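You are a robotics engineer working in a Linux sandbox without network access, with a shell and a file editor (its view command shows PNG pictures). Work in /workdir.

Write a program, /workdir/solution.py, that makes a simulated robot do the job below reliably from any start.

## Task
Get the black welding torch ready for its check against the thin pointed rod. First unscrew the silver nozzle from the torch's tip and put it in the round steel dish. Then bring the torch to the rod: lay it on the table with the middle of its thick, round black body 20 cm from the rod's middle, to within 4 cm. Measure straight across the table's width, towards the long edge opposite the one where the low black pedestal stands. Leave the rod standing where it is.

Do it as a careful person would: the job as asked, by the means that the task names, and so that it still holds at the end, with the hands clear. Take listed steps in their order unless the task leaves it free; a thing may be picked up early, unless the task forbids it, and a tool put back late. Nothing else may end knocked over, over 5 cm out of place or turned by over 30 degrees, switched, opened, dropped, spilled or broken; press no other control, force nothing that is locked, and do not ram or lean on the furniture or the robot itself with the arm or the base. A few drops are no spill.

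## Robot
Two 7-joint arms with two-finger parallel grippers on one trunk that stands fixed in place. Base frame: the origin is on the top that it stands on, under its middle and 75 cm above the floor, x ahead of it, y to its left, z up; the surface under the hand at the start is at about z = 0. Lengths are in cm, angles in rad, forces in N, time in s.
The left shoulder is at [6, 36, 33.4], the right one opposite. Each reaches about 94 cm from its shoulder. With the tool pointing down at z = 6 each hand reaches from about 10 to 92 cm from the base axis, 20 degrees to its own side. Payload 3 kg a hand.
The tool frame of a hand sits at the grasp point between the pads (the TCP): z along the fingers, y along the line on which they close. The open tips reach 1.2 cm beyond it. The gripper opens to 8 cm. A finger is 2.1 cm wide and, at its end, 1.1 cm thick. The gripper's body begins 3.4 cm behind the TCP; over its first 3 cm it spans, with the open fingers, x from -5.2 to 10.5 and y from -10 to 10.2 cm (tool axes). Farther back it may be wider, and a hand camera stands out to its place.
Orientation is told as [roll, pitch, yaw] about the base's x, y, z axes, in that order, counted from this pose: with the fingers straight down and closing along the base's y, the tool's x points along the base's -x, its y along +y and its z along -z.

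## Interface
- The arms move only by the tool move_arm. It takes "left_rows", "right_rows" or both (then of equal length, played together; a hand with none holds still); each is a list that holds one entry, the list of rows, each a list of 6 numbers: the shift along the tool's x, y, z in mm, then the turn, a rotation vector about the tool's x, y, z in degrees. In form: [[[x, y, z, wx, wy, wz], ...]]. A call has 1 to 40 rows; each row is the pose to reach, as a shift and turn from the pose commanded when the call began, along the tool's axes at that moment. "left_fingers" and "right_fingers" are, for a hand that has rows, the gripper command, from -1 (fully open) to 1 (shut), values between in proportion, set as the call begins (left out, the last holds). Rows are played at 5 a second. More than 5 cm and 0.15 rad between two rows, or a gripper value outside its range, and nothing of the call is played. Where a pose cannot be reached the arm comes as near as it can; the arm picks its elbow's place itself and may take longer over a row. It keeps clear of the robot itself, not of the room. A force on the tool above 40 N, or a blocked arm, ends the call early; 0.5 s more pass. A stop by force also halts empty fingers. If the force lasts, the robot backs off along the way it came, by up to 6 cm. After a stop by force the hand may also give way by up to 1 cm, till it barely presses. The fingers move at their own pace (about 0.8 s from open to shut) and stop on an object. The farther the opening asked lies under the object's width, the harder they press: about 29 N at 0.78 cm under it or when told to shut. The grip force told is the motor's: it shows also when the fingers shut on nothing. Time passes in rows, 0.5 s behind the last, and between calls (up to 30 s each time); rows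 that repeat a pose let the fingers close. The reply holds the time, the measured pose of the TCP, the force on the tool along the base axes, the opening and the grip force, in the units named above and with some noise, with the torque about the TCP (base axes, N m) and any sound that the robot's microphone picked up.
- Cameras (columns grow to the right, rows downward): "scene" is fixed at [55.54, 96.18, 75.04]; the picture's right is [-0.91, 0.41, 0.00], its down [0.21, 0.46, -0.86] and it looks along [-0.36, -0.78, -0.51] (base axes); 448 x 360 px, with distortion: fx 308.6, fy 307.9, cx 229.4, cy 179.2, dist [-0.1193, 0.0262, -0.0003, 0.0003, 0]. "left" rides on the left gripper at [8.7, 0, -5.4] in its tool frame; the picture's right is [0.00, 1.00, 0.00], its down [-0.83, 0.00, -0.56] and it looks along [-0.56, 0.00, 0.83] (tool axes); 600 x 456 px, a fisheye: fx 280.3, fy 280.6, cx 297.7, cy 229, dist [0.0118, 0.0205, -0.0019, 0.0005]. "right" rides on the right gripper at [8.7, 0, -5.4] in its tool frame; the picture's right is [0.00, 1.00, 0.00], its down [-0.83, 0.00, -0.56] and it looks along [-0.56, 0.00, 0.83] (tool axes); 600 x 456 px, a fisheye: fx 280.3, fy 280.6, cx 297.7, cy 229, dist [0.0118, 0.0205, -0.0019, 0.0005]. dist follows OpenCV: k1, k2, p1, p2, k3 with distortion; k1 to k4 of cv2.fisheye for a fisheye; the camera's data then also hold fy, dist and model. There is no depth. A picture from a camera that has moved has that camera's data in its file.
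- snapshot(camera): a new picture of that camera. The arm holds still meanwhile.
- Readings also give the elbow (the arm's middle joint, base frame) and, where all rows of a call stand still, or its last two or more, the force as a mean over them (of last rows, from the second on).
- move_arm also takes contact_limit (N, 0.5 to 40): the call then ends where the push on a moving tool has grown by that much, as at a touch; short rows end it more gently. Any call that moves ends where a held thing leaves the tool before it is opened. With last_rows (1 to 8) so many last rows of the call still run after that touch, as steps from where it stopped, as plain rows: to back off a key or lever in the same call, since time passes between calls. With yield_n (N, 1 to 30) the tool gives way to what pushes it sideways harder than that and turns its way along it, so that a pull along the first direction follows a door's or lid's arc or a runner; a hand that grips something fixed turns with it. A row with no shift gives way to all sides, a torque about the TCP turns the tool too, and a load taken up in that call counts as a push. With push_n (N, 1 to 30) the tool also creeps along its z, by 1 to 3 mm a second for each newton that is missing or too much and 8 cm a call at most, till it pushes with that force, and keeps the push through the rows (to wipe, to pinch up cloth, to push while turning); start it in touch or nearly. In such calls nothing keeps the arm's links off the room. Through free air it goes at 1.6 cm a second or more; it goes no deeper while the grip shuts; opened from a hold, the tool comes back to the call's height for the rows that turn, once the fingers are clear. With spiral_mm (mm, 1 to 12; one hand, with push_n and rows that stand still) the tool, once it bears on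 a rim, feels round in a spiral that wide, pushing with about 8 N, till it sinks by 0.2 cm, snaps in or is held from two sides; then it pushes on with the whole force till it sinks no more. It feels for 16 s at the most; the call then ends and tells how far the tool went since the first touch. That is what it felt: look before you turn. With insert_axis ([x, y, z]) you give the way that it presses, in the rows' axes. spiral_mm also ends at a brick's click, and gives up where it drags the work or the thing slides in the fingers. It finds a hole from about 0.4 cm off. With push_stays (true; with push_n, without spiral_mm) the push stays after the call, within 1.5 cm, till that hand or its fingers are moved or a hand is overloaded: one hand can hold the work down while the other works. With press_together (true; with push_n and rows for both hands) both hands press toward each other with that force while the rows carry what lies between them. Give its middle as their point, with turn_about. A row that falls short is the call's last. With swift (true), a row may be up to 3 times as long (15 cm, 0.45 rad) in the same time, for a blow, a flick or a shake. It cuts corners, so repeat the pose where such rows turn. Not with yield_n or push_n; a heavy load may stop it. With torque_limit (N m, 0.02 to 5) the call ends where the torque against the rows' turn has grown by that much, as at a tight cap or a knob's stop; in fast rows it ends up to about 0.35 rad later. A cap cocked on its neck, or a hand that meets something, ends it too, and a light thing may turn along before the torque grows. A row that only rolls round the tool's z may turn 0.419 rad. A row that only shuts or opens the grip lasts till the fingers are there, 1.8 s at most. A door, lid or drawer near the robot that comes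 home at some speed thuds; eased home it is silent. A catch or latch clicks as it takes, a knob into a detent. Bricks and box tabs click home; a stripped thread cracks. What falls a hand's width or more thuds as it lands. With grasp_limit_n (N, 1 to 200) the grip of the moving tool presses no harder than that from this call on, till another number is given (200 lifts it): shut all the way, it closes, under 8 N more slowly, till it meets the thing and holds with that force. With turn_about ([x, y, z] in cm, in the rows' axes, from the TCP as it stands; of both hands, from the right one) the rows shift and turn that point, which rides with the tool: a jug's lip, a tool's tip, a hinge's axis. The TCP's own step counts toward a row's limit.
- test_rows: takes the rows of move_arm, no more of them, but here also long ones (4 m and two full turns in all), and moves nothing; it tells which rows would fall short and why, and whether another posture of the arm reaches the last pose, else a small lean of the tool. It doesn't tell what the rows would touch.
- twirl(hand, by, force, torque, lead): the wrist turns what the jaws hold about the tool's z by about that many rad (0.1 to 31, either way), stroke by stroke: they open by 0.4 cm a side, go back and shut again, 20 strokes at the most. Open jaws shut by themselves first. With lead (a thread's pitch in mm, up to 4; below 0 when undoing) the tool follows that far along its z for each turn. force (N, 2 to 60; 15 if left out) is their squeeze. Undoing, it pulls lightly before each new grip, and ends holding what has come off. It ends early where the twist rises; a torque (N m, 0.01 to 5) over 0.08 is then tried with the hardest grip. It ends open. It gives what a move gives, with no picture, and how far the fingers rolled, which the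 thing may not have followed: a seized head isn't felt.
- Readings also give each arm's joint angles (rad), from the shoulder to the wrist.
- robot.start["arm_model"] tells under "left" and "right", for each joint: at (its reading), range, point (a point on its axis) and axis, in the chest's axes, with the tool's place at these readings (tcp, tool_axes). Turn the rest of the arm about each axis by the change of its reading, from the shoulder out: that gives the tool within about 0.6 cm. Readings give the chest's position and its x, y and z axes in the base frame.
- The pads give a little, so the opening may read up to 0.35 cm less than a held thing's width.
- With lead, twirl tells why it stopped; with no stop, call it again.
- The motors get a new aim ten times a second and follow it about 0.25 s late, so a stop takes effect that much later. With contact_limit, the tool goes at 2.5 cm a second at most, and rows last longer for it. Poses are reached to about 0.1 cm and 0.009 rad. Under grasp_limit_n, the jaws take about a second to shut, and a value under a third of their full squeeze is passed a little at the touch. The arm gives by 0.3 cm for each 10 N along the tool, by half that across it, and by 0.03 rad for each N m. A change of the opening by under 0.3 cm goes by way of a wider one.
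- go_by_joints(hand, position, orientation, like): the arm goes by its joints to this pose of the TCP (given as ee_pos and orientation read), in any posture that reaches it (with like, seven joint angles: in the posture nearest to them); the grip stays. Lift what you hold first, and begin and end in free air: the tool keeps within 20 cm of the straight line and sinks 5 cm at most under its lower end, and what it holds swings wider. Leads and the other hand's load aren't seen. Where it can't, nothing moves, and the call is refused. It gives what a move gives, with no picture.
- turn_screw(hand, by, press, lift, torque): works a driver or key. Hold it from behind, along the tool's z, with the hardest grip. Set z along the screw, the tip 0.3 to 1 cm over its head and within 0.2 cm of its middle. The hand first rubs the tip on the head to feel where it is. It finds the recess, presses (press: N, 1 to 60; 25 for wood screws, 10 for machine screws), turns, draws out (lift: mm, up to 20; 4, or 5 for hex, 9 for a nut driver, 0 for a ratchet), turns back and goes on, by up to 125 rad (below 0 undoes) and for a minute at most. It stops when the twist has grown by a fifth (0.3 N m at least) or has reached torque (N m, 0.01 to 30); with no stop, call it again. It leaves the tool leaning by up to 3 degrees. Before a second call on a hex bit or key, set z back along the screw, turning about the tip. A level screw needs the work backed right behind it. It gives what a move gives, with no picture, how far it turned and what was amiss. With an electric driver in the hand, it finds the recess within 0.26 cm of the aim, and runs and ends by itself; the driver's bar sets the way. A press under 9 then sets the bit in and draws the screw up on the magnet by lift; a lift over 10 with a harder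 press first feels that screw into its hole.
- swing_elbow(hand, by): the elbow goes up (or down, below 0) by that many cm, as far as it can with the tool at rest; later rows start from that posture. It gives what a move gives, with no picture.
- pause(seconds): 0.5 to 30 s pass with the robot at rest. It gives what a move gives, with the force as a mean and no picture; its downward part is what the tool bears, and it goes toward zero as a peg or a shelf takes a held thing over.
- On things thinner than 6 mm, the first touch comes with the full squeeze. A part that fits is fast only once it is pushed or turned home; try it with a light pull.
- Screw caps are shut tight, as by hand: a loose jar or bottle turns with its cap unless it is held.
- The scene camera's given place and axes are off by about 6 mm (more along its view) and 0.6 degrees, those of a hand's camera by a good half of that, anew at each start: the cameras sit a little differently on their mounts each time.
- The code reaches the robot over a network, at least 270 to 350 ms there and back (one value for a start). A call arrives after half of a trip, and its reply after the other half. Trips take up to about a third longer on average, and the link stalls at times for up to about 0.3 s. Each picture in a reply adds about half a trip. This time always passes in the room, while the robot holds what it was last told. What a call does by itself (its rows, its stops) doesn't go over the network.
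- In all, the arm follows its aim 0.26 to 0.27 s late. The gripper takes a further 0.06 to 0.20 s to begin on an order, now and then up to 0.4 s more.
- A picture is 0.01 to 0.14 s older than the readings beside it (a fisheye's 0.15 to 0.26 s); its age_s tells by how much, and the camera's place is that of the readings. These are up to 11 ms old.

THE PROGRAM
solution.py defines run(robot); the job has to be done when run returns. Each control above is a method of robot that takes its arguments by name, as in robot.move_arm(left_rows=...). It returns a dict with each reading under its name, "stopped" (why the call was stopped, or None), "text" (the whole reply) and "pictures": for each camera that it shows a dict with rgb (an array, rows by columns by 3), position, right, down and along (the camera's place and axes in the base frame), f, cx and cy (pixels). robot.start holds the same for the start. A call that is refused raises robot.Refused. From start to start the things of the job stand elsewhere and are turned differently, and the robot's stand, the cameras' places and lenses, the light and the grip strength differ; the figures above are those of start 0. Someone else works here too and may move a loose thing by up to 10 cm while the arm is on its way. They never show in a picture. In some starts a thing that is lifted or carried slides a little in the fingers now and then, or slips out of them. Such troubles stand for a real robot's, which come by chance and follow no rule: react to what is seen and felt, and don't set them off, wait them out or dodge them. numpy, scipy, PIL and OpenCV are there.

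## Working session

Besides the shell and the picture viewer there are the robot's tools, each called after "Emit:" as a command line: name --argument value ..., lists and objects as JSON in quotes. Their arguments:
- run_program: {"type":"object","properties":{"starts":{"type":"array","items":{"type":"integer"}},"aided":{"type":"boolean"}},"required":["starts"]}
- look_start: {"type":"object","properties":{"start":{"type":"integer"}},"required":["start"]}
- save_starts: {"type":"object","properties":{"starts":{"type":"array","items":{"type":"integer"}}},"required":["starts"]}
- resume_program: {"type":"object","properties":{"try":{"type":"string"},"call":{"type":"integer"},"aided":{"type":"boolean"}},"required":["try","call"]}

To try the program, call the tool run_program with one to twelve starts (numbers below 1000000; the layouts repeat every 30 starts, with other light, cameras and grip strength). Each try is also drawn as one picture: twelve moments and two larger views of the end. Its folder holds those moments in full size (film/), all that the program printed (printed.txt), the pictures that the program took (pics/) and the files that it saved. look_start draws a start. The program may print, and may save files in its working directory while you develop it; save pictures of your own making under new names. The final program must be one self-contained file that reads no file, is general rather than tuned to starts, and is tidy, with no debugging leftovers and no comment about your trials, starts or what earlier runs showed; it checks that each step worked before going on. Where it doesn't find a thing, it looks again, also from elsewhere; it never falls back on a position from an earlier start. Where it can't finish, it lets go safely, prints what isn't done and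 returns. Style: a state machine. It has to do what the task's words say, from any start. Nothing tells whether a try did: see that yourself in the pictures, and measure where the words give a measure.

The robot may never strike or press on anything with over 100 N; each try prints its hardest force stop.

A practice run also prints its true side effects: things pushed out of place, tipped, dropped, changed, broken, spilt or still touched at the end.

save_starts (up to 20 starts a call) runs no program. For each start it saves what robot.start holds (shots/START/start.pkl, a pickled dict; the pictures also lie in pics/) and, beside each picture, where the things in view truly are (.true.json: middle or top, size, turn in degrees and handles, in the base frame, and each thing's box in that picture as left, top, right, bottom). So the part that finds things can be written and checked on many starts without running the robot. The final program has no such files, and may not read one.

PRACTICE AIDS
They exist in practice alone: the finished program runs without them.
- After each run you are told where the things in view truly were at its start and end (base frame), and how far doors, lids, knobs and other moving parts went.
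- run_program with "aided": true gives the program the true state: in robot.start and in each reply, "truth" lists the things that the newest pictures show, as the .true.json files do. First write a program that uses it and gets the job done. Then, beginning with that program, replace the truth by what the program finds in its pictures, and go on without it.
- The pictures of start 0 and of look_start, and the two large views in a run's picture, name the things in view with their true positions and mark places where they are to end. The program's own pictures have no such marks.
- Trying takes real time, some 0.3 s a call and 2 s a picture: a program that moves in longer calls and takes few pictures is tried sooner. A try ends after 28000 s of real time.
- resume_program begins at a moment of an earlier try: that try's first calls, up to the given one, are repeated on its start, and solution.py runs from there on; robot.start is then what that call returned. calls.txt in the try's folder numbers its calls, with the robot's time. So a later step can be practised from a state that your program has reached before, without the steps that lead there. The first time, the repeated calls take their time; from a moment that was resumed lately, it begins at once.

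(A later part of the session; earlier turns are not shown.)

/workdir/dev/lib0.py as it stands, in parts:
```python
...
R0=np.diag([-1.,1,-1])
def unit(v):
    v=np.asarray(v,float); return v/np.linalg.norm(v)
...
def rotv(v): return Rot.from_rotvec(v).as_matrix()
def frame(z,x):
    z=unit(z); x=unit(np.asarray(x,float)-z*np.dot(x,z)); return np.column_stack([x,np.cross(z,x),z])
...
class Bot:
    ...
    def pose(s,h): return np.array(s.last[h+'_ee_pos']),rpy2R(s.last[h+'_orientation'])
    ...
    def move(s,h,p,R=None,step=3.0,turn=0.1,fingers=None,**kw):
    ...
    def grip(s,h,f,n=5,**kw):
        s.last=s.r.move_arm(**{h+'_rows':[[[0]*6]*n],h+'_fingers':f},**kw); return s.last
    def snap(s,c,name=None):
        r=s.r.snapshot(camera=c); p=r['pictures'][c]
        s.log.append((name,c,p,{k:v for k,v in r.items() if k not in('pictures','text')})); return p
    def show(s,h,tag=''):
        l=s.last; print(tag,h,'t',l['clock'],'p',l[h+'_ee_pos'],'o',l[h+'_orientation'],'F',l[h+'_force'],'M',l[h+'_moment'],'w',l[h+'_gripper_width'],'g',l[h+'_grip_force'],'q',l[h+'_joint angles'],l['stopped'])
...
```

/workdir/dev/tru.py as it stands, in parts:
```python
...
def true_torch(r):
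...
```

View /workdir/runs/020_start1/pics/000_scene.png

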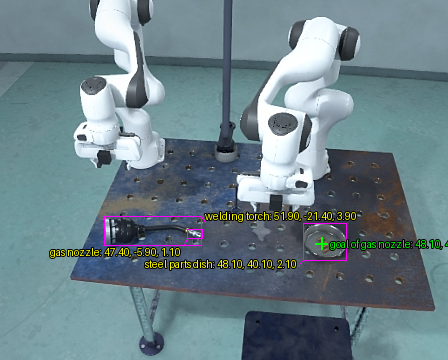

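View /workdir/runs/020_start1/pics/000_right.png

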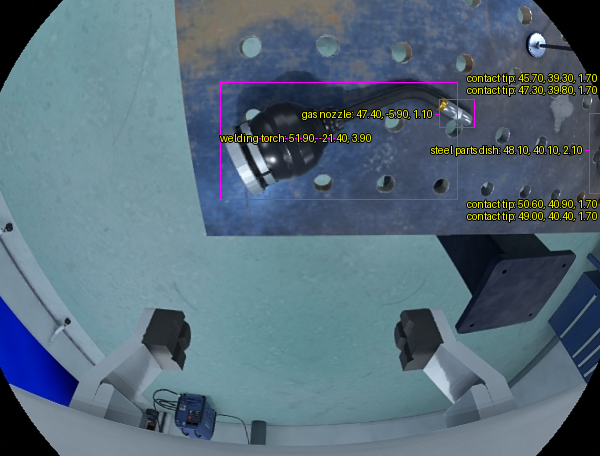

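View /workdir/runs/010_start1/film.png

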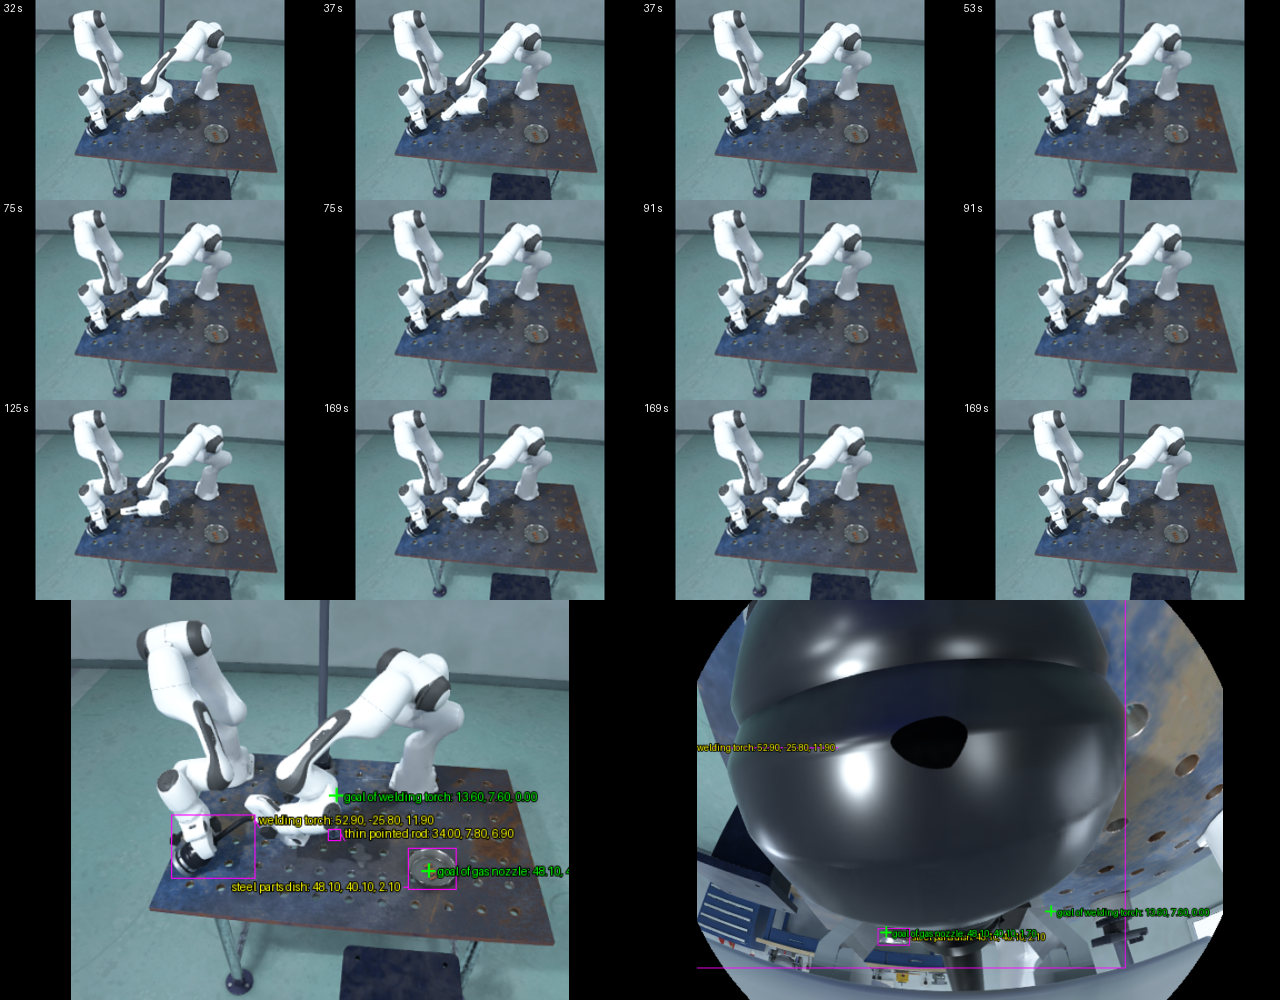

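```bash
cd /workdir; tail -n 12 runs/009_start1/solution.py | cut -c1-250; echo; tail -n 10 runs/010_start1/solution.py | cut -c1-250
cat > dev/e9.py <<'E'
def hold2(b,robot,als,s=12.4):
    h='right'; t=true_torch(robot.start); B,ax=t['B'],t['ax']; hx=unit([ax[0],ax[1],0])
    def RR(beta):
        be=np.radians(beta); return frame(hx*np.sin(be)-np.array([0,0,1.])*np.cos(be),hx)
    R=RR(29); G=B+ax*s
    b.move(h,G-R[:,2]*10,R,fingers=-0.6)
    b.move(h,G,R,step=1); b.grip(h,1,8)
    C0=B+ax*20
    for al in als:
        a=np.radians(al); P=C0+hx*4.9*np.radians(101-al)-hx*(20-s)*np.sin(a); P[2]=max((20-s)*np.cos(a)+4.9,(26.5-s)*np.cos(a)+4.4*np.sin(a))-0.3
        b.move(h,P,RR(al-72),step=1,turn=0.05)
    return true_torch(robot.snapshot(camera='scene')) or true_torch(robot.snapshot(camera='left'))
def run(robot):
    b=Bot(robot); g='left'; h='right'
    t=hold2(b,robot,(85,75)); n=t['R'][:,2]; print(t['N'],n); b.show(h)
    for lean in (0,0.4,-0.4,0.8):
      for sx in (1,-1):
        z=rotv(n*lean)@unit(np.array([0,0,-1.])+n*n[2]); R=frame(z,sx*n)
        rows=b.rows(g,t['N']-z*6,R,n=1)
        print(lean,sx,robot.test_rows(left_rows=[rows])['text'][:300])
E
cat dev/lib0.py dev/tru.py dev/e9.py > solution.py
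```

```text
    print('   alpha %.0f rel %.0f s %.1f off'%(np.degrees(np.arccos(-t['ax'][2])),np.degrees(np.arccos(t['ax']@R[:,2])),np.dot(p-t['B'],t['ax'])),R.T@(G-p),'ax in tool',R.T@t['ax'],'body',t['B']+20*t['ax'],'noz',t['N'],t['R'][:,2],'c%.2f'%t['cost'])
    return t
def run(robot):
    b=Bot(robot); g='left'; h='right'
    def info(tag=''):
        T={x['name']:x for x in robot.snapshot(camera=g)['truth']}; t,n=T['welding torch'],T['gas nozzle']; l=b.last; p,R=b.pose(g)
        print(tag,t['centre'],t['yaw'],t['tilt'],'noz',n['yaw'],n['tilt'],'in tool',R.T@(n['centre']-p),'d %.2f'%np.linalg.norm(np.array(t['centre'])-n['centre']),'w',l['left_gripper_width'],l['left_force'],'R',l['right_ee_pos'],l['right_force'],l['r
    b.last=robot.pause(seconds=0.5); info('0')
    b.last=robot.pause(seconds=5); info('5s')
    for k in range(8):
        r=robot.twirl(hand=g,by=-1.5 if k<3 else -5.5,lead=-1.5,torque=1.0,force=60); b.last=r; print([l for l in r['text'].split('\n') if not l.startswith(('left_','right_','chest'))],r['stopped']); info('tw')
        if b.last['left_gripper_width']<2.1: break

def run(robot):
    b=Bot(robot); g='left'; h='right'
    def info(tag=''):
        T={x['name']:x for x in robot.snapshot(camera=g)['truth']}; t,n=T['welding torch'],T['gas nozzle']; l=b.last; p,R=b.pose(g)
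        print(tag,t['centre'],t['yaw'],t['tilt'],'noz',n['yaw'],n['tilt'],'in tool',R.T@(n['centre']-p),'d %.2f'%np.linalg.norm(np.array(t['centre'])-n['centre']),'w',l['left_gripper_width'],l['left_force'],'R',l['right_ee_pos'],l['right_force'],l['r
    b.last=robot.pause(seconds=0.5); info('0')
    t=tr(b); n=t['R'][:,2]; b.move(g,t['N']+0.3*n,frame(-n,[0,0,1])); info('c')
    for k in range(8):
        r=robot.twirl(hand=g,by=-1.5 if k<3 else -5.5,lead=-1.5,torque=1.0,force=60); b.last=r; print([l for l in r['text'].split('\n') if not l.startswith(('left_','right_','chest'))],r['stopped']); info('tw')
        if b.last['left_gripper_width']<2.1: break
```

Emit:
run_program --starts '[1]' --aided true

```text
start 1: the program ran to its end; ended at 18 s after 14 calls; force stops 0; side effects: torch is still touched; picture: runs/021_start1/film.png
truly, at the start (base frame, cm): welding torch middle [51.9, -21.4, 3.9], turned -19.0 degrees; gas nozzle middle [47.4, -5.9, 1.1], turned -19.0 degrees; steel parts dish middle [48.1, 40.1, 2.1], turned -72.0 degrees; welding table top top [30.0, 15.0, 0.0], turned -90.0 degrees; contact tip middle [50.6, 40.9, 1.7], turned 33.0 degrees; contact tip middle [49.0, 40.4, 1.7], turned 28.0 degrees; contact tip middle [47.3, 39.8, 1.7], turned 23.0 degrees; contact tip middle [45.7, 39.3, 1.7], turned 18.0 degrees
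truly, at the end (base frame, cm): welding torch middle [52.3, -24.0, 8.4], turned -19.0 degrees; gas nozzle middle [47.5, -8.8, 12.4], turned -19.0 degrees; steel parts dish middle [48.1, 40.1, 2.1], turned -72.0 degrees; thin pointed rod middle [34.0, 7.8, 6.9], turned -78.0 degrees; contact tip middle [50.6, 40.9, 1.7], turned 33.0 degrees; contact tip middle [49.0, 40.4, 1.7], turned 28.0 degrees; contact tip middle [47.3, 39.8, 1.7], turned 23.0 degrees; contact tip middle [45.7, 39.3, 1.7], turned 18.0 degrees
[47.5 -8.8 12.4] [0.32 0.9  0.29]
 right t 14.5 p [49.89, -26.82, 7.38] o [0.003, 0.051, 1.923] F [-0.8, 3.6, -6.7] M [0.11, -0.06, 0.1] w 3.63 g 28.0 q [-0.23, 0.284, 0.38, 2.545, -0.456, 0.358, -1.358] None
0 1 every row is in reach
0 -1 every row is in reach
0.4 1 every row is in reach
0.4 -1 left hand would fall short: row 1 (row 1: the arm would meet the other arm; short by 1.7 cm and 0.052 rad; no clear posture reaches the last pose from here; it does with the tool turned by [-0.175, -0.471, -0.157] rad about the base axes)
-0.4 1 left hand would fall short: row 1 (row 1: the arm would meet the other arm; short by 0.7 cm and 0.035 rad; no clear posture reaches the last pose from here; it does with the tool turned by [-0.087, -0.244, -0.07] rad about the base axes)
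-0.4 -1 every row is in reach
0.8 1 left hand would fall short: row 1 (row 1: the arm is stretched; short by 4.0 cm and 0.192 rad; no clear posture reaches the last pose from here; it does with the tool turned by [-0.384, -0.314, 0.14] rad about the base axes)
0.8 -1 left hand would fall short: row 1 (row 1: the arm would meet the other arm; short by 5.3 cm and 0.209 rad; no clear posture reaches the last pose from here)
```

```bash
cd /workdir; cut -c1-100 runs/021_start1/calls.txt
cat > dev/e10.py <<'E'
def run(robot):
    b=Bot(robot); g='left'; h='right'
    def noz():
        T={x['name']:x for x in robot.snapshot(camera=g)['truth']}; return T['welding torch'],T['gas nozzle']
    b.last=robot.pause(seconds=0.5)
    t=true_torch(robot.snapshot(camera='scene')); n0=t['R'][:,2]
    R=frame(unit(np.array([0,0,-1.])+n0*n0[2]),n0)
    b.move(g,t['N']-R[:,2]*8,R,fingers=1)
    b.snap('left'); b.snap('right'); b.grip(g,-0.3,5)
    def trial(tag,R,off):
        N=np.array(noz()[1]['centre']); b.move(g,N-R@off,R,step=1); b.grip(g,1,8); out=[]; R1=b.pose(g)[1]; a=R1.T@n0; w=b.last['left_gripper_width']; F0=R1.T@b.last['left_force']
        N=np.array(noz()[1]['centre']); p=b.pose(g)[0]; off=R1.T@(N-p); b.snap('left')
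        for k in range(9):
            l=b.last=robot.move_arm(left_rows=[[[0,0,0,*(a*3.0)]]],turn_about=list(map(float,off))); p=b.pose(g)[0]
            out.append(int(-100*((np.array(l['left_moment'])+np.cross((p-N)/100,l['left_force']))@n0)))
        t,n=noz(); p,R2=b.pose(g)
        print(tag,'w',w,off,F0,out,'yaw',t['yaw'],n['yaw'],'tilt',t['tilt'],n['tilt'],'in tool',R2.T@(n['centre']-p),'F',R2.T@l['left_force'],l['left_gripper_width'],l['stopped']); b.grip(g,-0.3,5)
    R=rotv(-n0*0.15)@R
    for z in (0.6,0,-0.6,-1.2,-1.7,-2.2): trial('z%.1f'%z,R,np.array([0,0,z]))
E
cat dev/lib0.py dev/tru.py dev/e10.py > solution.py
```

```text
1 4.7 s move_arm
2 7.7 s move_arm
3 10.7 s move_arm
4 12.8 s move_arm
5 14.5 s move_arm
6 14.8 s snapshot
7 15.4 s test_rows
8 15.7 s test_rows
9 16.1 s test_rows
10 16.4 s test_rows
11 16.7 s test_rows
12 17.1 s test_rows
13 17.4 s test_rows
14 17.7 s test_rows
```

Emit:
resume_program --try "runs/021_start1" --call 6 --aided true

```text
start 1: the program ran to its end; ended at 138 s after 102 calls; force stops 0; side effects: torch is still touched; picture: runs/022_start1/film.png
truly, at the start (base frame, cm): welding torch middle [51.9, -21.4, 3.9], turned -19.0 degrees; gas nozzle middle [47.4, -5.9, 1.1], turned -19.0 degrees; steel parts dish middle [48.1, 40.1, 2.1], turned -72.0 degrees; welding table top top [30.0, 15.0, 0.0], turned -90.0 degrees; contact tip middle [50.6, 40.9, 1.7], turned 33.0 degrees; contact tip middle [49.0, 40.4, 1.7], turned 28.0 degrees; contact tip middle [47.3, 39.8, 1.7], turned 23.0 degrees; contact tip middle [45.7, 39.3, 1.7], turned 18.0 degrees
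truly, at the end (base frame, cm): welding torch middle [52.4, -24.1, 8.5], turned -19.0 degrees; gas nozzle middle [47.5, -8.9, 12.7], turned -18.0 degrees; steel parts dish middle [48.1, 40.1, 2.1], turned -72.0 degrees; welding table top top [30.0, 15.0, 0.0], turned -90.0 degrees; thin pointed rod middle [34.0, 7.8, 6.9], turned -78.0 degrees
z0.6 w 1.86 [-0.03 -0.    0.55] [0.58 0.1  0.94] [20, 14, 10, 10, 5, 8, 8, 4, 3] yaw -20.0 -20.0 tilt 72 72 in tool [-0.02 -0.05  0.67] F [-0.17 -0.59 -0.39] 1.86 None
z0.0 w 1.9 [-0.    0.    0.12] [-0.1  -0.35  0.23] [9, 7, 11, 29, 37, 41, 37, 37, 38] yaw -19.0 -18.0 tilt 73 73 in tool [0.03 0.   0.01] F [ 1.72 -0.16  0.03] 1.87 None
z-0.6 w 1.87 [ 0.02  0.01 -0.51] [-0.83  0.48  0.55] [15, 8, 15, 11, 5, 12, 10, 7, 7] yaw -20.0 -18.0 tilt 73 73 in tool [ 0.05 -0.05 -0.49] F [ 0.39 -1.39  0.43] 1.87 None
z-1.2 w 1.86 [ 0.    0.01 -1.05] [-0.55 -0.09 -0.19] [15, 10, 16, 14, 8, 32, 28, 27, 29] yaw -19.0 -18.0 tilt 73 73 in tool [-0.06  0.06 -1.16] F [ 0.77 -0.78  0.25] 1.85 None
z-1.7 w 1.88 [ 0.02  0.04 -1.72] [ 0.57 -0.06  0.7 ] [14, 14, 13, 14, 10, 11, 11, 5, 9] yaw -19.0 -18.0 tilt 73 73 in tool [-0.12 -0.02 -1.7 ] F [ 1.75 -0.06  0.04] 1.88 None
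z-2.2 w 1.87 [-0.03  0.01 -2.2 ] [ 0.6  -0.28  0.25] [12, 14, 11, 9, 11, 12, 8, 7, 5] yaw -19.0 -18.0 tilt 72 72 in tool [-0.06  0.02 -2.4 ] F [-0.11  0.36  0.01] 1.85 None
```

```bash
cd /workdir; ls runs/022_start1/pics | grep png | tr '\n' ' '; cat mont.py
```

```text
009_scene.png 011_scene.png 014_left.png 015_right.png 017_left.png 021_left.png 022_left.png 034_left.png 036_left.png 040_left.png 041_left.png 053_left.png 056_left.png 059_left.png 061_left.png 072_left.png 075_left.png 078_left.png 080_left.png 091_left.png 094_left.png 097_left.png 098_left.png 110_left.png 113_left.png 116_left.png 117_left.png 129_left.png import cv2, numpy as np, sys
def mont(files, out, cols, scale=1.0):
    ims=[cv2.imread(f) for f in files]
    ims=[cv2.resize(i,None,fx=scale,fy=scale,interpolation=cv2.INTER_AREA if scale<1 else cv2.INTER_CUBIC) for i in ims]
    h=max(i.shape[0] for i in ims); w=max(i.shape[1] for i in ims)
    rows=(len(ims)+cols-1)//cols
    M=np.zeros((rows*h,cols*w,3),np.uint8)
    for k,i in enumerate(ims):
        M[k//cols*h:k//cols*h+i.shape[0],k%cols*w:k%cols*w+i.shape[1]]=i
    cv2.imwrite(out,M)
if __name__=='__main__':
    mont(sys.argv[4:],sys.argv[1],int(sys.argv[2]),float(sys.argv[3]))
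```

```bash
cd /workdir; P=runs/022_start1/pics; python mont.py v/a.png 2 1 $P/014_left.png $P/041_left.png $P/053_left.png $P/117_left.png
```

```text
(no output)
```

View /workdir/v/a.png

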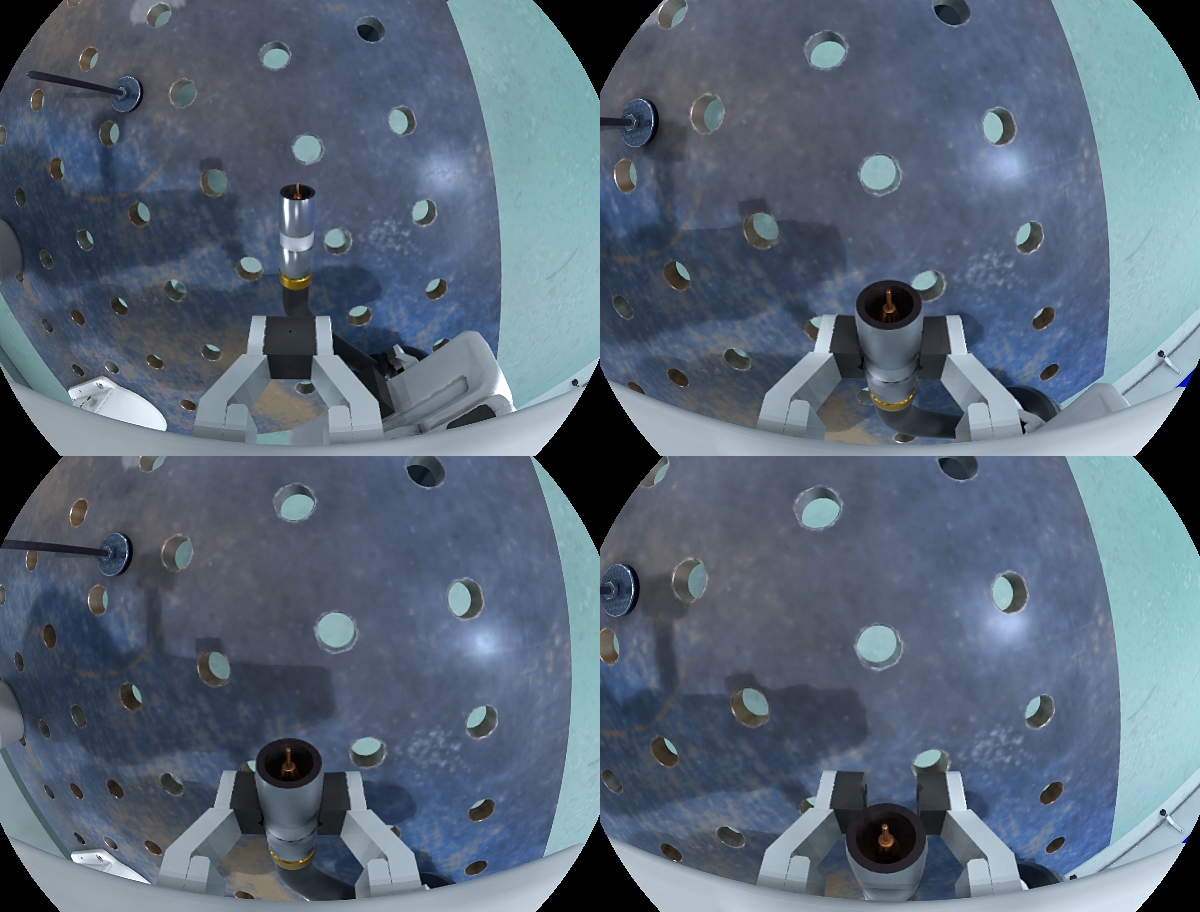

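```bash
cd /workdir; cat > dev/e11.py <<'E'
def run(robot):
    b=Bot(robot); g='left'; h='right'
    def noz():
        T={x['name']:x for x in robot.snapshot(camera=g)['truth']}; return T['welding torch'],T['gas nozzle']
    b.last=robot.pause(seconds=0.5)
    t=true_torch(robot.snapshot(camera='scene')); n0=t['R'][:,2]
    R=frame(unit(np.array([0,0,-1.])+n0*n0[2]),n0)
    b.move(g,t['N']-R[:,2]*8,R,fingers=-0.3)
    def trial(tag,R,off,step,cnt):
        N=np.array(noz()[1]['centre']); b.move(g,N-R@off,R,step=1); b.grip(g,1,8); out=[]; R1=b.pose(g)[1]; a=R1.T@n0; w=b.last['left_gripper_width']; F0=R1.T@b.last['left_force']
        N=np.array(noz()[1]['centre']); p=b.pose(g)[0]; off=R1.T@(N-p); ws=[]; oy=[]; oz=[]
        for k in range(cnt):
            l=b.last=robot.move_arm(left_rows=[[[0,0,0,*(a*step)]]],turn_about=list(map(float,off))); p,R2=b.pose(g)
            M=np.array(l['left_moment'])+np.cross((p-N)/100,l['left_force'])
            out.append(int(-100*(M@n0))); oy.append(int(100*(R2.T@M)[1])); oz.append(int(100*(R2.T@M)[2])); ws.append(int(100*l['left_gripper_width'])-180)
        t,n=noz(); p,R2=b.pose(g)
        print(tag,'w',w,off,'yaw',t['yaw'],n['yaw'],'tilt',t['tilt'],n['tilt'],'in tool',R2.T@(n['centre']-p),'F',R2.T@l['left_force'],l['stopped']); print('  T',*out); print('  y',*oy); print('  z',*oz); print('  w',*ws); b.grip(g,-0.3,5)
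    R=rotv(-n0*0.15)@R
    for z in (0,0,-1.2): trial('z%.1f'%z,R,np.array([0,0,z]),2.0,24)
E
cat dev/lib0.py dev/tru.py dev/e11.py > solution.py
```

```text
(no output)
```

Emit:
resume_program --try "runs/021_start1" --call 6 --aided true

```text
start 1: the program ran to its end; ended at 126 s after 93 calls; force stops 0; side effects: torch is still touched; picture: runs/023_start1/film.png
truly, at the start (base frame, cm): welding torch middle [51.9, -21.4, 3.9], turned -19.0 degrees; gas nozzle middle [47.4, -5.9, 1.1], turned -19.0 degrees; steel parts dish middle [48.1, 40.1, 2.1], turned -72.0 degrees; welding table top top [30.0, 15.0, 0.0], turned -90.0 degrees; contact tip middle [50.6, 40.9, 1.7], turned 33.0 degrees; contact tip middle [49.0, 40.4, 1.7], turned 28.0 degrees; contact tip middle [47.3, 39.8, 1.7], turned 23.0 degrees; contact tip middle [45.7, 39.3, 1.7], turned 18.0 degrees
truly, at the end (base frame, cm): welding torch middle [52.4, -24.1, 8.5], turned -19.0 degrees; gas nozzle middle [47.6, -8.9, 12.6], turned -17.0 degrees; steel parts dish middle [48.1, 40.1, 2.1], turned -72.0 degrees; welding table top top [30.0, 15.0, 0.0], turned -90.0 degrees; thin pointed rod middle [34.0, 7.8, 6.9], turned -78.0 degrees
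z0.0 w 1.87 [ 0.01 -0.01  0.11] yaw -19.0 -18.0 tilt 72 73 in tool [0.02 0.   0.01] F [ 0.17 -0.48  0.02] None
  T 19 21 9 8 1 25 35 35 38 32 35 42 38 30 26 18 37 32 20 31 22 21 16 31
  y 1 1 6 11 2 6 0 6 17 23 19 22 24 17 16 8 25 18 10 11 9 6 10 9
  z 11 3 6 9 6 1 4 1 2 -1 -4 -1 1 0 -2 1 -1 1 6 5 0 3 6 6
  w 7 7 8 8 7 7 7 7 7 7 7 7 7 7 7 7 7 7 7 7 7 7 7 7
z0.0 w 1.88 [-0.04  0.    0.08] yaw -19.0 -18.0 tilt 73 73 in tool [-0.13  0.02 -0.01] F [ 0.32 -0.52  0.18] None
  T 5 13 14 16 15 14 11 11 27 26 26 23 21 17 11 8 13 8 23 5 28 7 35 12
  y 6 1 10 0 0 7 -2 2 -4 -2 2 -2 -2 0 1 -7 1 -7 4 -3 0 -1 0 4
  z 2 10 -5 4 9 3 -4 -2 8 11 11 9 10 7 3 9 -1 10 9 5 13 -1 7 -3
  w 8 8 8 8 8 6 7 6 6 6 6 6 6 6 6 6 6 6 6 6 6 6 6 6
z-1.2 w 1.88 [ 0.05  0.01 -1.2 ] yaw -19.0 -18.0 tilt 73 73 in tool [-0.04  0.06 -1.22] F [-0.06 -0.08  0.1 ] None
  T 14 12 16 12 19 9 15 7 13 13 16 13 14 14 12 11 10 12 13 15 10 11 12 9
  y 0 0 -4 3 0 0 3 0 -8 -3 -3 -5 -3 -2 -5 -3 0 -2 -3 -7 -5 0 -2 -3
  z -1 -2 -6 4 3 -4 0 7 13 8 14 16 12 10 9 15 5 9 6 7 9 5 7 5
  w 8 8 8 8 8 5 6 5 5 5 5 5 5 5 5 5 5 5 5 5 5 5 5 5
```

```bash
cd /workdir; cat > dev/e12.py <<'E'
def run(robot):
    b=Bot(robot); g='left'
    R=R0.copy()
    b.move(g,np.array([57,20.,4]),R,fingers=1)
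    b.move(g,np.array([57,20.,0.5]),R,step=0.5,contact_limit=5); b.show(g)
    for pn in (10,22):
        b.last=robot.move_arm(left_rows=[[[0]*6]*12],push_n=pn); b.show(g,'push')
        for d in (1,-1):
            rows=[[0,d*2.0*k,0,0,0,0] for k in range(1,9)]
            l=b.last=robot.move_arm(left_rows=[rows+[rows[-1]]*3]); F=np.array(l['left_force']); print(pn,F,np.hypot(*F[:2])/F[2],l['left_ee_pos'])
    b.move(g,np.array([57,20.,20]),R,fingers=-0.3)
    t=true_torch(robot.start); n=unit([*t['R'][:2,2],0]); R=frame([0,0,-1],n); g='right'
    N=t['N'].copy(); N[2]=1.45
    b.move(g,N+[0,0,10],R,fingers=-0.3); b.move(g,N,R,step=1); b.grip(g,1,8); b.show(g)
    for lim in (10,200):
        b.grip(g,1,8,grasp_limit_n=lim)
        for d in (1,-1):
            out=[]
            for k in range(4):
                l=b.last=robot.move_arm(right_rows=[[[0,0,0,0,0,d*2.5]]*4]); out.append((l['right_moment'][2],l['right_gripper_width'],l['right_grip_force']))
            print(lim,d,out)
E
cat dev/lib0.py dev/tru.py dev/e12.py > solution.py
```

```text
(no output)
```

Emit:
run_program --starts '[1]' --aided true

```text
start 1: the program ran to its end; ended at 70 s after 30 calls; force stops 0; side effects: torch/cap is still touched; picture: runs/024_start1/film.png
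truly, at the start (base frame, cm): welding torch middle [51.9, -21.4, 3.9], turned -19.0 degrees; gas nozzle middle [47.4, -5.9, 1.1], turned -19.0 degrees; steel parts dish middle [48.1, 40.1, 2.1], turned -72.0 degrees; welding table top top [30.0, 15.0, 0.0], turned -90.0 degrees; contact tip middle [50.6, 40.9, 1.7], turned 33.0 degrees; contact tip middle [49.0, 40.4, 1.7], turned 28.0 degrees; contact tip middle [47.3, 39.8, 1.7], turned 23.0 degrees; contact tip middle [45.7, 39.3, 1.7], turned 18.0 degrees
truly, at the end (base frame, cm): welding torch middle [51.9, -21.4, 3.9], turned -19.0 degrees; gas nozzle middle [47.5, -5.9, 1.1], turned -19.0 degrees; steel parts dish middle [48.1, 40.1, 2.1], turned -72.0 degrees; thin pointed rod middle [34.0, 7.8, 6.9], turned -78.0 degrees; contact tip middle [49.0, 40.4, 1.7], turned 28.0 degrees; contact tip middle [50.6, 40.9, 1.7], turned 33.0 degrees; contact tip middle [47.3, 39.8, 1.7], turned 23.0 degrees; contact tip middle [45.7, 39.3, 1.7], turned 18.0 degrees
STOP stopped in row 7 (left hand): the force on the tool changed by as much as was asked; the commanded pose now lies on the row's line, as far along as the tool got
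short left 0.69 0.001
 left t 5.3 p [57.03, 20.05, 1.19] o [0.0, 0.001, 0.0] F [0.4, 0.4, 0.1] M [0.01, 0.0, -0.01] w 0.02 g 20.1 q [0.237, 0.578, 0.054, 2.225, -0.086, 0.342, 0.365] stopped in row 7 (left hand): the force on the tool changed by as much as was asked; the commanded pose now lies on the row's line, as far along as the tool got
push left t 8.6 p [57.03, 20.04, 1.18] o [0.0, 0.0, 0.002] F [-4.9, 0.9, 10.5] M [0.02, -0.04, 0.06] w 0.02 g 19.4 q [0.239, 0.578, 0.052, 2.225, -0.086, 0.34, 0.367] None
10 [-1.8 -7.1  6.9] 1.0615385552017382 [57.07, 21.2, 1.2]
10 [-1.7  7.4  9.9] 0.766945425160736 [57.11, 20.35, 1.21]
push left t 18.1 p [57.11, 20.34, 1.21] o [0.002, 0.0, 0.003] F [-5.9, 9.2, 21.2] M [0.04, 0.13, 0.01] w 0.02 g 19.8 q [0.237, 0.578, 0.051, 2.225, -0.086, 0.34, 0.363] None
22 [ -2.6 -14.6  18.2] 0.8148186774468847 [57.16, 20.75, 1.19]
22 [-7.5 18.8 23.4] 0.8649914692064804 [57.17, 20.73, 1.18]
short left 1.13 0.004
 right t 38.4 p [47.45, -5.97, 1.45] o [0.007, -0.005, -1.904] F [-0.2, 1.3, -0.2] M [-0.02, 0.02, -0.03] w 1.87 g 28.6 q [1.431, 0.724, -0.696, 2.231, 0.976, 0.529, 1.869] None
10 1 [(0.32, 1.93, 11.8), (0.25, 2.04, 11.4), (0.33, 2.11, 12.3), (0.24, 2.22, 11.4)]
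10 -1 [(0.23, 2.13, 9.8), (0.14, 2.04, 10.5), (0.14, 1.94, 8.3), (-0.11, 1.89, 9.9)]
200 1 [(0.58, 1.86, 27.8), (0.69, 2.0, 28.5), (0.76, 2.05, 27.8), (0.75, 2.14, 28.3)]
200 -1 [(0.58, 2.08, 27.9), (0.56, 1.95, 27.6), (0.39, 1.89, 27.8), (-0.22, 1.89, 28.0)]
```

```bash
cd /workdir; for r in runs/015_start*; do echo $r; cut -c1-220 $r/printed.txt; done; for r in 011 012 013; do echo == $r; cut -c1-200 runs/${r}_start1/printed.txt | head -14; done
```

```text
runs/015_start2
g -19.0 59 noz -19.0 59 in tool [-0.09 -0.    0.34] d 16.40 w 1.91 20.6 M [0.1  0.03 0.05] F [ 0.1  -1.41 -1.04]
[7, 13, 6, 6, 2, 4, 16, 18, 15, 6, 10, 4, 6, 2]
e -19.0 59 noz -19.0 59 in tool [ 0.05 -0.04  0.28] d 16.45 w 1.89 21.2 M [ 0.09 -0.03  0.02] F [ 0.29 -0.99 -0.09]
[2.1, 5.9, 8.0, 9.5, 12.0, 11.1, 11.9, 11.1, 10.7]
pull -19.0 59 noz -19.0 59 in tool [-0.12 -0.    1.12] d 16.43 w 1.9 21.0 M [ 0.02 -0.02 -0.09] F [-1.76 -5.48 10.7 ]
runs/015_start5
g -19.0 59 noz -19.0 59 in tool [-0.08 -0.    0.36] d 16.39 w 1.94 24.5 M [ 0.1  -0.01  0.03] F [-0.09 -1.61 -0.93]
[15, 6, 11, 7, 6, 17, 21, 15, 13, 12, 12, 7, 9, 3]
e -19.0 59 noz -19.0 59 in tool [-0.08  0.05  0.34] d 16.39 w 1.91 24.9 M [0.06 0.   0.03] F [ 0.2  -0.24 -0.9 ]
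[1.3, 5.0, 7.4, 8.8, 12.3, 14.5, 17.5, 17.6, 17.4]
pull -19.0 59 noz -19.0 59 in tool [-0.07 -0.02  0.64] d 16.45 w 1.88 25.2 M [-0.02  0.04 -0.11] F [-1.72 -7.8  17.32]
runs/015_start8
g -18.0 59 noz -18.0 59 in tool [-0.04  0.01  0.32] d 16.36 w 1.92 23.0 M [ 0.01 -0.02 -0.  ] F [-0.05 -0.05  0.99]
[15, 11, 10, 8, 6, 20, 23, 19, 16, 18, 14, 13, 6, 5]
e -18.0 59 noz -18.0 59 in tool [-0.01 -0.02  0.3 ] d 16.36 w 1.9 23.2 M [-0.    0.    0.05] F [ 0.87 -0.78  0.28]
[2.5, 4.3, 7.0, 9.9, 11.0, 14.9, 16.4, 16.8, 18.4]
pull -18.0 58 noz -18.0 58 in tool [-0.09 -0.04  0.62] d 16.42 w 1.89 23.0 M [-0.1  0.  -0.1] F [-4.15 -7.11 18.25]
== 011
   alpha 58 rel 74 s 12.7 off [-0.03  0.25  0.11] ax in tool [ 0.96 -0.01  0.27] body [ 52.78 -34.53   6.59] noz [ 49.5 -12.8  21. ] [0.38 0.77 0.52] c0.00
c -19.0 59 noz -19.0 59 in tool [-0.06  0.04  0.28] d 16.42 w 8.03 F [ 0.54 -0.49  0.31] M [ 0.01 -0.   -0.05] R [0.1, 0.01, 0.08]
g -19.0 59 noz -19.0 59 in tool [-0.02 -0.02  0.41] d 16.42 w 1.91 F [-1.32  0.34 -0.83] M [-0.04 -0.01 -0.01] R [0.22, 0.02, 0.04]
-3 -19.0 60 noz -19.0 60 in tool [-0.03 -0.01  0.39] d 16.36 w 1.91 F [ 1.33  0.95 -1.61] M [-0.06  0.07  0.16] R [0.04, 0.11, 0.15]
-6 -19.0 59 noz -19.0 59 in tool [ 0.05 -0.02  0.4 ] d 16.42 w 1.91 F [-0.02  0.65 -2.64] M [ 0.02 -0.01  0.19] R [0.18, 0.13, 0.14]
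-10 -19.0 59 noz -19.0 59 in tool [0.12 0.05 0.35] d 16.47 w 1.9 F [-0.62  0.46 -2.61] M [ 0.04 -0.06  0.12] R [0.06, -0.02, 0.25]
-15 -19.0 59 noz -19.0 59 in tool [ 0.07 -0.03  0.38] d 16.42 w 1.9 F [-0.13  1.94 -3.43] M [-0.05 -0.05  0.12] R [0.07, 0.05, 0.2]
-25 -19.0 59 noz -19.0 59 in tool [ 0.03 -0.01  0.38] d 16.42 w 1.9 F [-0.51  1.87 -2.36] M [-0.23 -0.11  0.1 ] R [0.08, 0.07, 0.21]
-40 -19.0 59 noz -19.0 59 in tool [ 0.11 -0.01  0.35] d 16.42 w 1.91 F [ 0.28  1.7  -1.32] M [-0.11 -0.01  0.09] R [0.1, -0.01, 0.1]
-30 -19.0 59 noz -19.0 59 in tool [ 0.09 -0.05  0.33] d 16.39 w 1.9 F [ 0.27  0.98 -0.54] M [-0.1   0.   -0.04] R [0.02, -0.08, 0.11]
-20 -19.0 59 noz -19.0 59 in tool [-0.06 -0.03  0.33] d 16.45 w 1.9 F [ 1.2  -0.02  0.11] M [-0.12  0.12 -0.16] R [0.04, -0.13, -0.05]
-10 -19.0 59 noz -19.0 59 in tool [-0.02 -0.05  0.35] d 16.39 w 1.9 F [0.54 1.2  2.  ] M [-0.2   0.02  0.01] R [0.07, 0.01, -0.01]
0 -19.0 59 noz -19.0 59 in tool [-0.02 -0.02  0.35] d 16.34 w 1.9 F [ 1.66 -1.54  1.37] M [-0.12  0.1  -0.21] R [0.05, -0.17, -0.04]
15 -19.0 60 noz -19.0 60 in tool [-0.1   0.02  0.37] d 16.36 w 1.9 F [0.77 0.4  0.08] M [0.01 0.02 0.03] R [0.01, 0.0, 0.1]
== 012
g 0.3 -19.0 59 noz -19.0 59 in tool [-0.04 -0.02  0.32] d 16.42 w 1.89 M [-0.04 -0.   -0.03] [18.6, 23.3]
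   0.2 -3.6 stopped in row 3 (left hand): the torque grew by the amount asked; the commanded pose is now the measured one [-0.03  0.01 -0.12]
   0.3 -23.2  [-0.14  0.04  0.23]
   0.4 -23.8  [-0.07  0.09  0.25]
   0.55 -17.8  [-0.25 -0.15 -0.01]
   0.8 -0.6  [-0.2  -0.2   0.01]
e -18.0 60 noz -18.0 60 in tool [-0.24  0.03  0.45] d 16.47 w 1.89 M [-0.2  -0.2   0.01] [18.6, 23.2]
g 1.8 -18.0 60 noz -18.0 60 in tool [0.06 0.01 1.82] d 16.34 w 1.91 M [-0.03  0.06  0.  ] [18.4, 23.0]
   0.2 -4.9 stopped in row 3 (left hand): the torque grew by the amount asked; the commanded pose is now the measured one [-0.02  0.01 -0.12]
   0.3 -23.4  [-0.14 -0.05  0.18]
   0.4 -24.1  [-0.09  0.06  0.26]
   0.55 -17.2  [-0.13  0.02  0.11]
   0.8 -0.5  [-0.02 -0.02  0.14]
e -18.0 61 noz -18.0 61 in tool [-0.16 -0.02  1.8 ] d 16.39 w 1.92 M [-0.02 -0.02  0.14] [18.1, 22.7]
== 013
lim70 -19.0 59 noz -19.0 59 in tool [0.02 0.01 0.35] d 16.42 w 1.91 28.0 M [ 0.05  0.02 -0.02] q7 -0.237
   0.3 -23.9  [ 0.03 -0.02  0.02]
e -19.0 59 noz -19.0 59 in tool [0.07 0.02 0.27] d 16.45 w 1.91 28.2 M [ 0.03 -0.    0.02] q7 0.173
lim199 -19.0 59 noz -19.0 59 in tool [-0.05 -0.04  0.34] d 16.37 w 1.89 28.1 M [ 0.   -0.02 -0.  ] q7 -0.241
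   0.3 -23.8  [0.05 0.   0.04]
e -19.0 59 noz -19.0 59 in tool [-0.    0.01  0.33] d 16.37 w 1.89 28.7 M [0.04 0.02 0.04] q7 0.171
fast -19.0 59 noz -19.0 59 in tool [-0.04 -0.02  0.3 ] d 16.39 w 1.94 27.8 M [ 0.02 -0.02 -0.01] q7 -0.237
   0.3 -95.7  [-0.1   0.21  0.12]
e -18.0 59 noz -18.0 59 in tool [ 0.   -0.04  0.29] d 16.37 w 1.94 28.3 M [-0.2  -0.12  0.12] q7 1.417
slow -19.0 59 noz -19.0 59 in tool [-0.09 -0.01  0.29] d 16.37 w 1.88 27.9 M [ 0.06 -0.02  0.01] q7 -0.241
   0.3 -8.5  [ 0.1  -0.07  0.25]
e -18.0 59 noz -18.0 59 in tool [-0.    0.02  0.31] d 16.39 w 1.88 28.0 M [ 0.11 -0.05  0.25] q7 -0.099
[ 0.08  0.15 -0.21]
positive -19.0 59 noz -19.0 59 in tool [-0.07  0.02  0.23] d 16.37 w 1.93 28.1 M [ 0.17 -0.02 -0.21] q7 -1.442
```

```bash
cd /workdir; cat >> dev/tru.py <<'E'
def spin(r):
    t=true_torch(r); T={x['name']:x for x in r['truth']}; n=T['gas nozzle']; R=t['R']
    th=np.radians(np.arange(-180,180,0.5)); X=np.outer(np.cos(th),R[:,0])+np.outer(np.sin(th),R[:,1]); Y=np.cross(R[:,2],X)
    e=((np.degrees(np.arctan2(X[:,1],X[:,0]))-n['yaw']+180)%360-180)**2/0.2
    e+=(5.2*abs(R[2,2])+2*(abs(X[:,2])+abs(Y[:,2]))-np.diff(n['foot_top_z'])[0])**2/0.01
    return float(np.degrees(th[e.argmin()]))
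E
cat > dev/e13.py <<'E'
def run(robot):
    b=Bot(robot); g='left'; h='right'
    def look():
        r=robot.snapshot(camera=g); return true_torch(r),spin(r)
    b.last=robot.pause(seconds=0.5)
    t=true_torch(robot.snapshot(camera='scene')); n0=t['R'][:,2]
    R=frame(unit(np.array([0,0,-1.])+n0*n0[2]),n0)
    b.move(g,t['N']-R[:,2]*8,R,fingers=-0.3)
    def trial(tag,a0,off,step,cnt):
        t,s0=look(); N=t['N']; n0=t['R'][:,2]; R=rotv(n0*a0)@frame(unit(np.array([0,0,-1.])+n0*n0[2]),n0)
        b.move(g,N-R@off,R,step=1); b.grip(g,1,6); out=[]; R1=b.pose(g)[1]; a=R1.T@n0
        for k in range(cnt):
            l=b.last=robot.move_arm(left_rows=[[[0,0,0,*(a*step*j)] for j in (1,2,3)]],turn_about=list(map(float,off))); p,R2=b.pose(g)
            M=np.array(l['left_moment'])+np.cross((p-N)/100,l['left_force']); out.append(int(-100*(M@n0)))
        t,s=look(); print(tag,'spin',s0,s,'in tool',R2.T@(t['N']-p),'T',*out,l['stopped']); b.grip(g,-0.3,4)
    for z in (0,0.1,-0.1,0,0,-1.2,-1.1,1.1,1.2,1.0,0,0): trial('z%.1f'%z,-0.25,np.array([0,0,z]),2.0,7)
E
cat dev/lib0.py dev/tru.py dev/e13.py > solution.py
```

```text
(no output)
```

Emit:
resume_program --try "runs/021_start1" --call 6 --aided true

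```text
start 1: the program ran to its end; ended at 236 s after 147 calls; force stops 0; side effects: torch is still touched; picture: runs/025_start1/film.png
truly, at the start (base frame, cm): welding torch middle [51.9, -21.4, 3.9], turned -19.0 degrees; gas nozzle middle [47.4, -5.9, 1.1], turned -19.0 degrees; steel parts dish middle [48.1, 40.1, 2.1], turned -72.0 degrees; welding table top top [30.0, 15.0, 0.0], turned -90.0 degrees; contact tip middle [50.6, 40.9, 1.7], turned 33.0 degrees; contact tip middle [49.0, 40.4, 1.7], turned 28.0 degrees; contact tip middle [47.3, 39.8, 1.7], turned 23.0 degrees; contact tip middle [45.7, 39.3, 1.7], turned 18.0 degrees
truly, at the end (base frame, cm): welding torch middle [52.1, -24.0, 7.1], turned -18.0 degrees; gas nozzle middle [47.1, -8.6, 9.6], turned 75.0 degrees; steel parts dish middle [48.1, 40.1, 2.1], turned -72.0 degrees; welding table top top [30.0, 15.0, 0.0], turned -90.0 degrees; thin pointed rod middle [34.0, 7.8, 6.9], turned -78.0 degrees
z0.0 spin -1.0 -0.5 in tool [0.11 0.   0.41] T 13 14 9 10 7 8 9 None
short left 0.11 0.042
z0.1 spin -1.0 1.0 in tool [-0.01  0.05  0.  ] T 21 11 38 37 36 35 37 None
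z-0.1 spin 0.5 4.0 in tool [0.06 0.03 0.04] T 3 18 16 36 37 23 33 None
z0.0 spin 1.0 4.0 in tool [ 0.12 -0.02  0.03] T 8 22 18 40 38 40 30 None
z0.0 spin 4.0 4.0 in tool [-0.    0.01 -0.01] T 14 10 15 30 31 31 28 None
z-1.2 spin 4.0 4.5 in tool [ 0.06  0.02 -1.23] T 10 18 14 28 22 25 24 None
z-1.1 spin 7.0 6.000000000000001 in tool [-0.08  0.03 -1.23] T 7 17 12 20 13 14 10 None
z1.1 spin 7.0 6.000000000000001 in tool [-0.08 -0.05  1.25] T 6 9 5 -1 1 0 2 None
z1.2 spin 7.499999999999999 6.000000000000001 in tool [-0.15  0.04  2.42] T 6 6 1 1 -2 0 0 None
z1.0 spin 6.000000000000001 6.000000000000001 in tool [-0.23  0.39  2.48] T 8 6 -3 4 1 2 0 None
z0.0 spin 6.5 50.5 in tool [-0.11  0.01 -0.01] T 22 15 3 0 -1 -4 4 None
z0.0 spin 51.0 92.0 in tool [0.08 0.03 0.05] T 1 -3 -2 -1 2 -2 0 None
```

```bash
cd /workdir; cat > dev/e14.py <<'E'
def run(robot):
    b=Bot(robot); g='left'; h='right'
    t=hold2(b,robot,(85,75)); n0=t['R'][:,2]
    R=frame(unit(np.array([0,0,-1.])+n0*n0[2]),n0)
    b.move(g,t['N']-R[:,2]*8,R,fingers=-0.3)
    def look():
        r=robot.snapshot(camera=g); return true_torch(r),spin(r)
    def trial(tag,a0,off,step,cnt):
        t,s0=look(); N=t['N']; n0=t['R'][:,2]; R=rotv(n0*a0)@frame(unit(np.array([0,0,-1.])+n0*n0[2]),n0)
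        print('   spin',s0,'z',round(N[2],1))
        b.move(g,N-R@off,R,step=1); b.grip(g,1,6); out=[]; oy=[]; R1=b.pose(g)[1]; a=R1.T@n0
        for k in range(cnt):
            l=b.last=robot.move_arm(left_rows=[[[0,0,0,*(a*step*j)] for j in (1,2)]],turn_about=list(map(float,off))); p,R2=b.pose(g)
            M=np.array(l['left_moment'])+np.cross((p-N)/100,l['left_force']); out.append(int(-100*(M@n0))); oy.append(int(100*M@R2[:,1]))
        print(tag,'T',*out,' | y',*oy,l['stopped'],l['left_gripper_width'],end=''); b.grip(g,-0.3,4)
    for z in np.arange(0.6,-2.3,-0.2): trial('z%.1f'%z,-0.25,np.array([0,0,z]),2.5,9)
E
python - <<'E'
s=open('/workdir/dev/e9.py').read(); open('/workdir/dev/tru.py','a').write(s[:s.index('def run')])
E
cat dev/lib0.py dev/tru.py dev/e14.py > solution.py
```

```text
(no output)
```

Emit:
run_program --starts '[2]' --aided true

```text
start 2: the program ran to its end; ended at 300 s after 202 calls; force stops 0; side effects: torch is still touched; picture: runs/026_start2/film.png
truly, at the start (base frame, cm): welding torch middle [51.9, -26.4, 3.9], turned -19.0 degrees; gas nozzle middle [47.4, -10.9, 1.1], turned -19.0 degrees; steel parts dish middle [49.1, 41.7, 2.1], turned 82.0 degrees; welding table top top [30.0, 10.0, 0.0], turned -90.0 degrees; contact tip middle [51.6, 41.4, 1.7], turned 172.0 degrees; contact tip middle [49.9, 41.6, 1.7], turned 177.0 degrees; contact tip middle [48.2, 41.8, 1.7], turned -178.0 degrees; contact tip middle [46.5, 42.0, 1.7], turned -173.0 degrees
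truly, at the end (base frame, cm): welding torch middle [52.3, -29.2, 8.3], turned -19.0 degrees; gas nozzle middle [47.3, -14.0, 12.2], turned -17.0 degrees; steel parts dish middle [49.1, 41.7, 2.1], turned 82.0 degrees; welding table top top [30.0, 10.0, 0.0], turned -90.0 degrees; thin pointed rod middle [33.1, -3.0, 6.9], turned -78.0 degrees
short left 2.0 0.103
   spin -0.5 z 12.3
short left 1.92 0.071
z0.6 T 1 2 -2 -1 -2 -2 -1 0 1  | y 1 2 5 -1 2 0 -1 -1 -2 None 0.0   spin -0.5 z 12.3
short left 0.72 0.148
z0.4 T 9 -1 7 4 5 6 7 6 6  | y 1 0 3 2 0 2 2 5 -4 None 1.89   spin -0.5 z 12.3
short left 0.32 0.147
z0.2 T 0 0 12 4 2 3 3 1 7  | y 0 4 2 0 4 -2 0 -1 -2 None 1.87   spin -1.0 z 12.3
short left 0.19 0.157
z-0.0 T 2 1 7 12 8 1 3 5 3  | y 8 0 3 0 0 3 3 2 -2 None 1.87   spin 0.5 z 12.2
short left 0.18 0.161
z-0.2 T 2 5 11 0 3 0 -1 -1 -3  | y -8 -1 -5 -4 0 -7 -3 -4 0 None 1.87   spin 0.0 z 12.2
short left 0.18 0.155
z-0.4 T 7 1 7 3 4 6 2 0 0  | y 1 1 6 3 3 3 8 6 7 None 1.87   spin 0.0 z 12.2
short left 0.22 0.151
z-0.6 T 7 4 5 6 5 6 -1 3 5  | y 1 0 -3 6 0 1 0 2 -4 None 1.86   spin 0.0 z 12.2
short left 0.23 0.156
z-0.8 T -3 3 3 1 6 5 3 1 5  | y 7 0 -3 0 4 0 2 2 3 None 1.87   spin 0.0 z 12.2
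short left 0.23 0.161
z-1.0 T 10 5 7 5 7 3 1 0 -4  | y -3 2 8 3 5 2 0 0 0 None 1.87   spin 0.0 z 12.2
short left 0.22 0.155
z-1.2 T 6 26 7 7 6 6 -1 6 1  | y 2 -2 0 2 3 3 2 5 3 None 1.89   spin 3.0000000000000004 z 12.2
short left 0.33 0.169
z-1.4 T 11 0 7 7 7 3 5 7 3  | y -8 4 -2 -5 0 -5 -2 -5 -2 None 1.91   spin 6.5 z 12.2
short left 0.3 0.165
z-1.6 T 12 3 7 7 4 5 5 2 5  | y 2 -2 0 2 2 0 2 -1 1 None 1.87   spin 6.5 z 12.2
short left 0.38 0.177
z-1.8 T 8 6 7 0 2 4 0 0 2  | y -4 4 2 2 6 6 4 3 2 None 1.85   spin 6.5 z 12.2
short left 0.45 0.179
z-2.0 T 9 10 5 0 2 4 5 0 6  | y 2 0 2 1 3 0 0 2 6 None 1.85   spin 5.5 z 12.2
short left 0.49 0.185
z-2.2 T 5 5 3 0 1 0 -3 4 5  | y 4 3 0 1 -4 -2 0 2 -3 None 1.88
```

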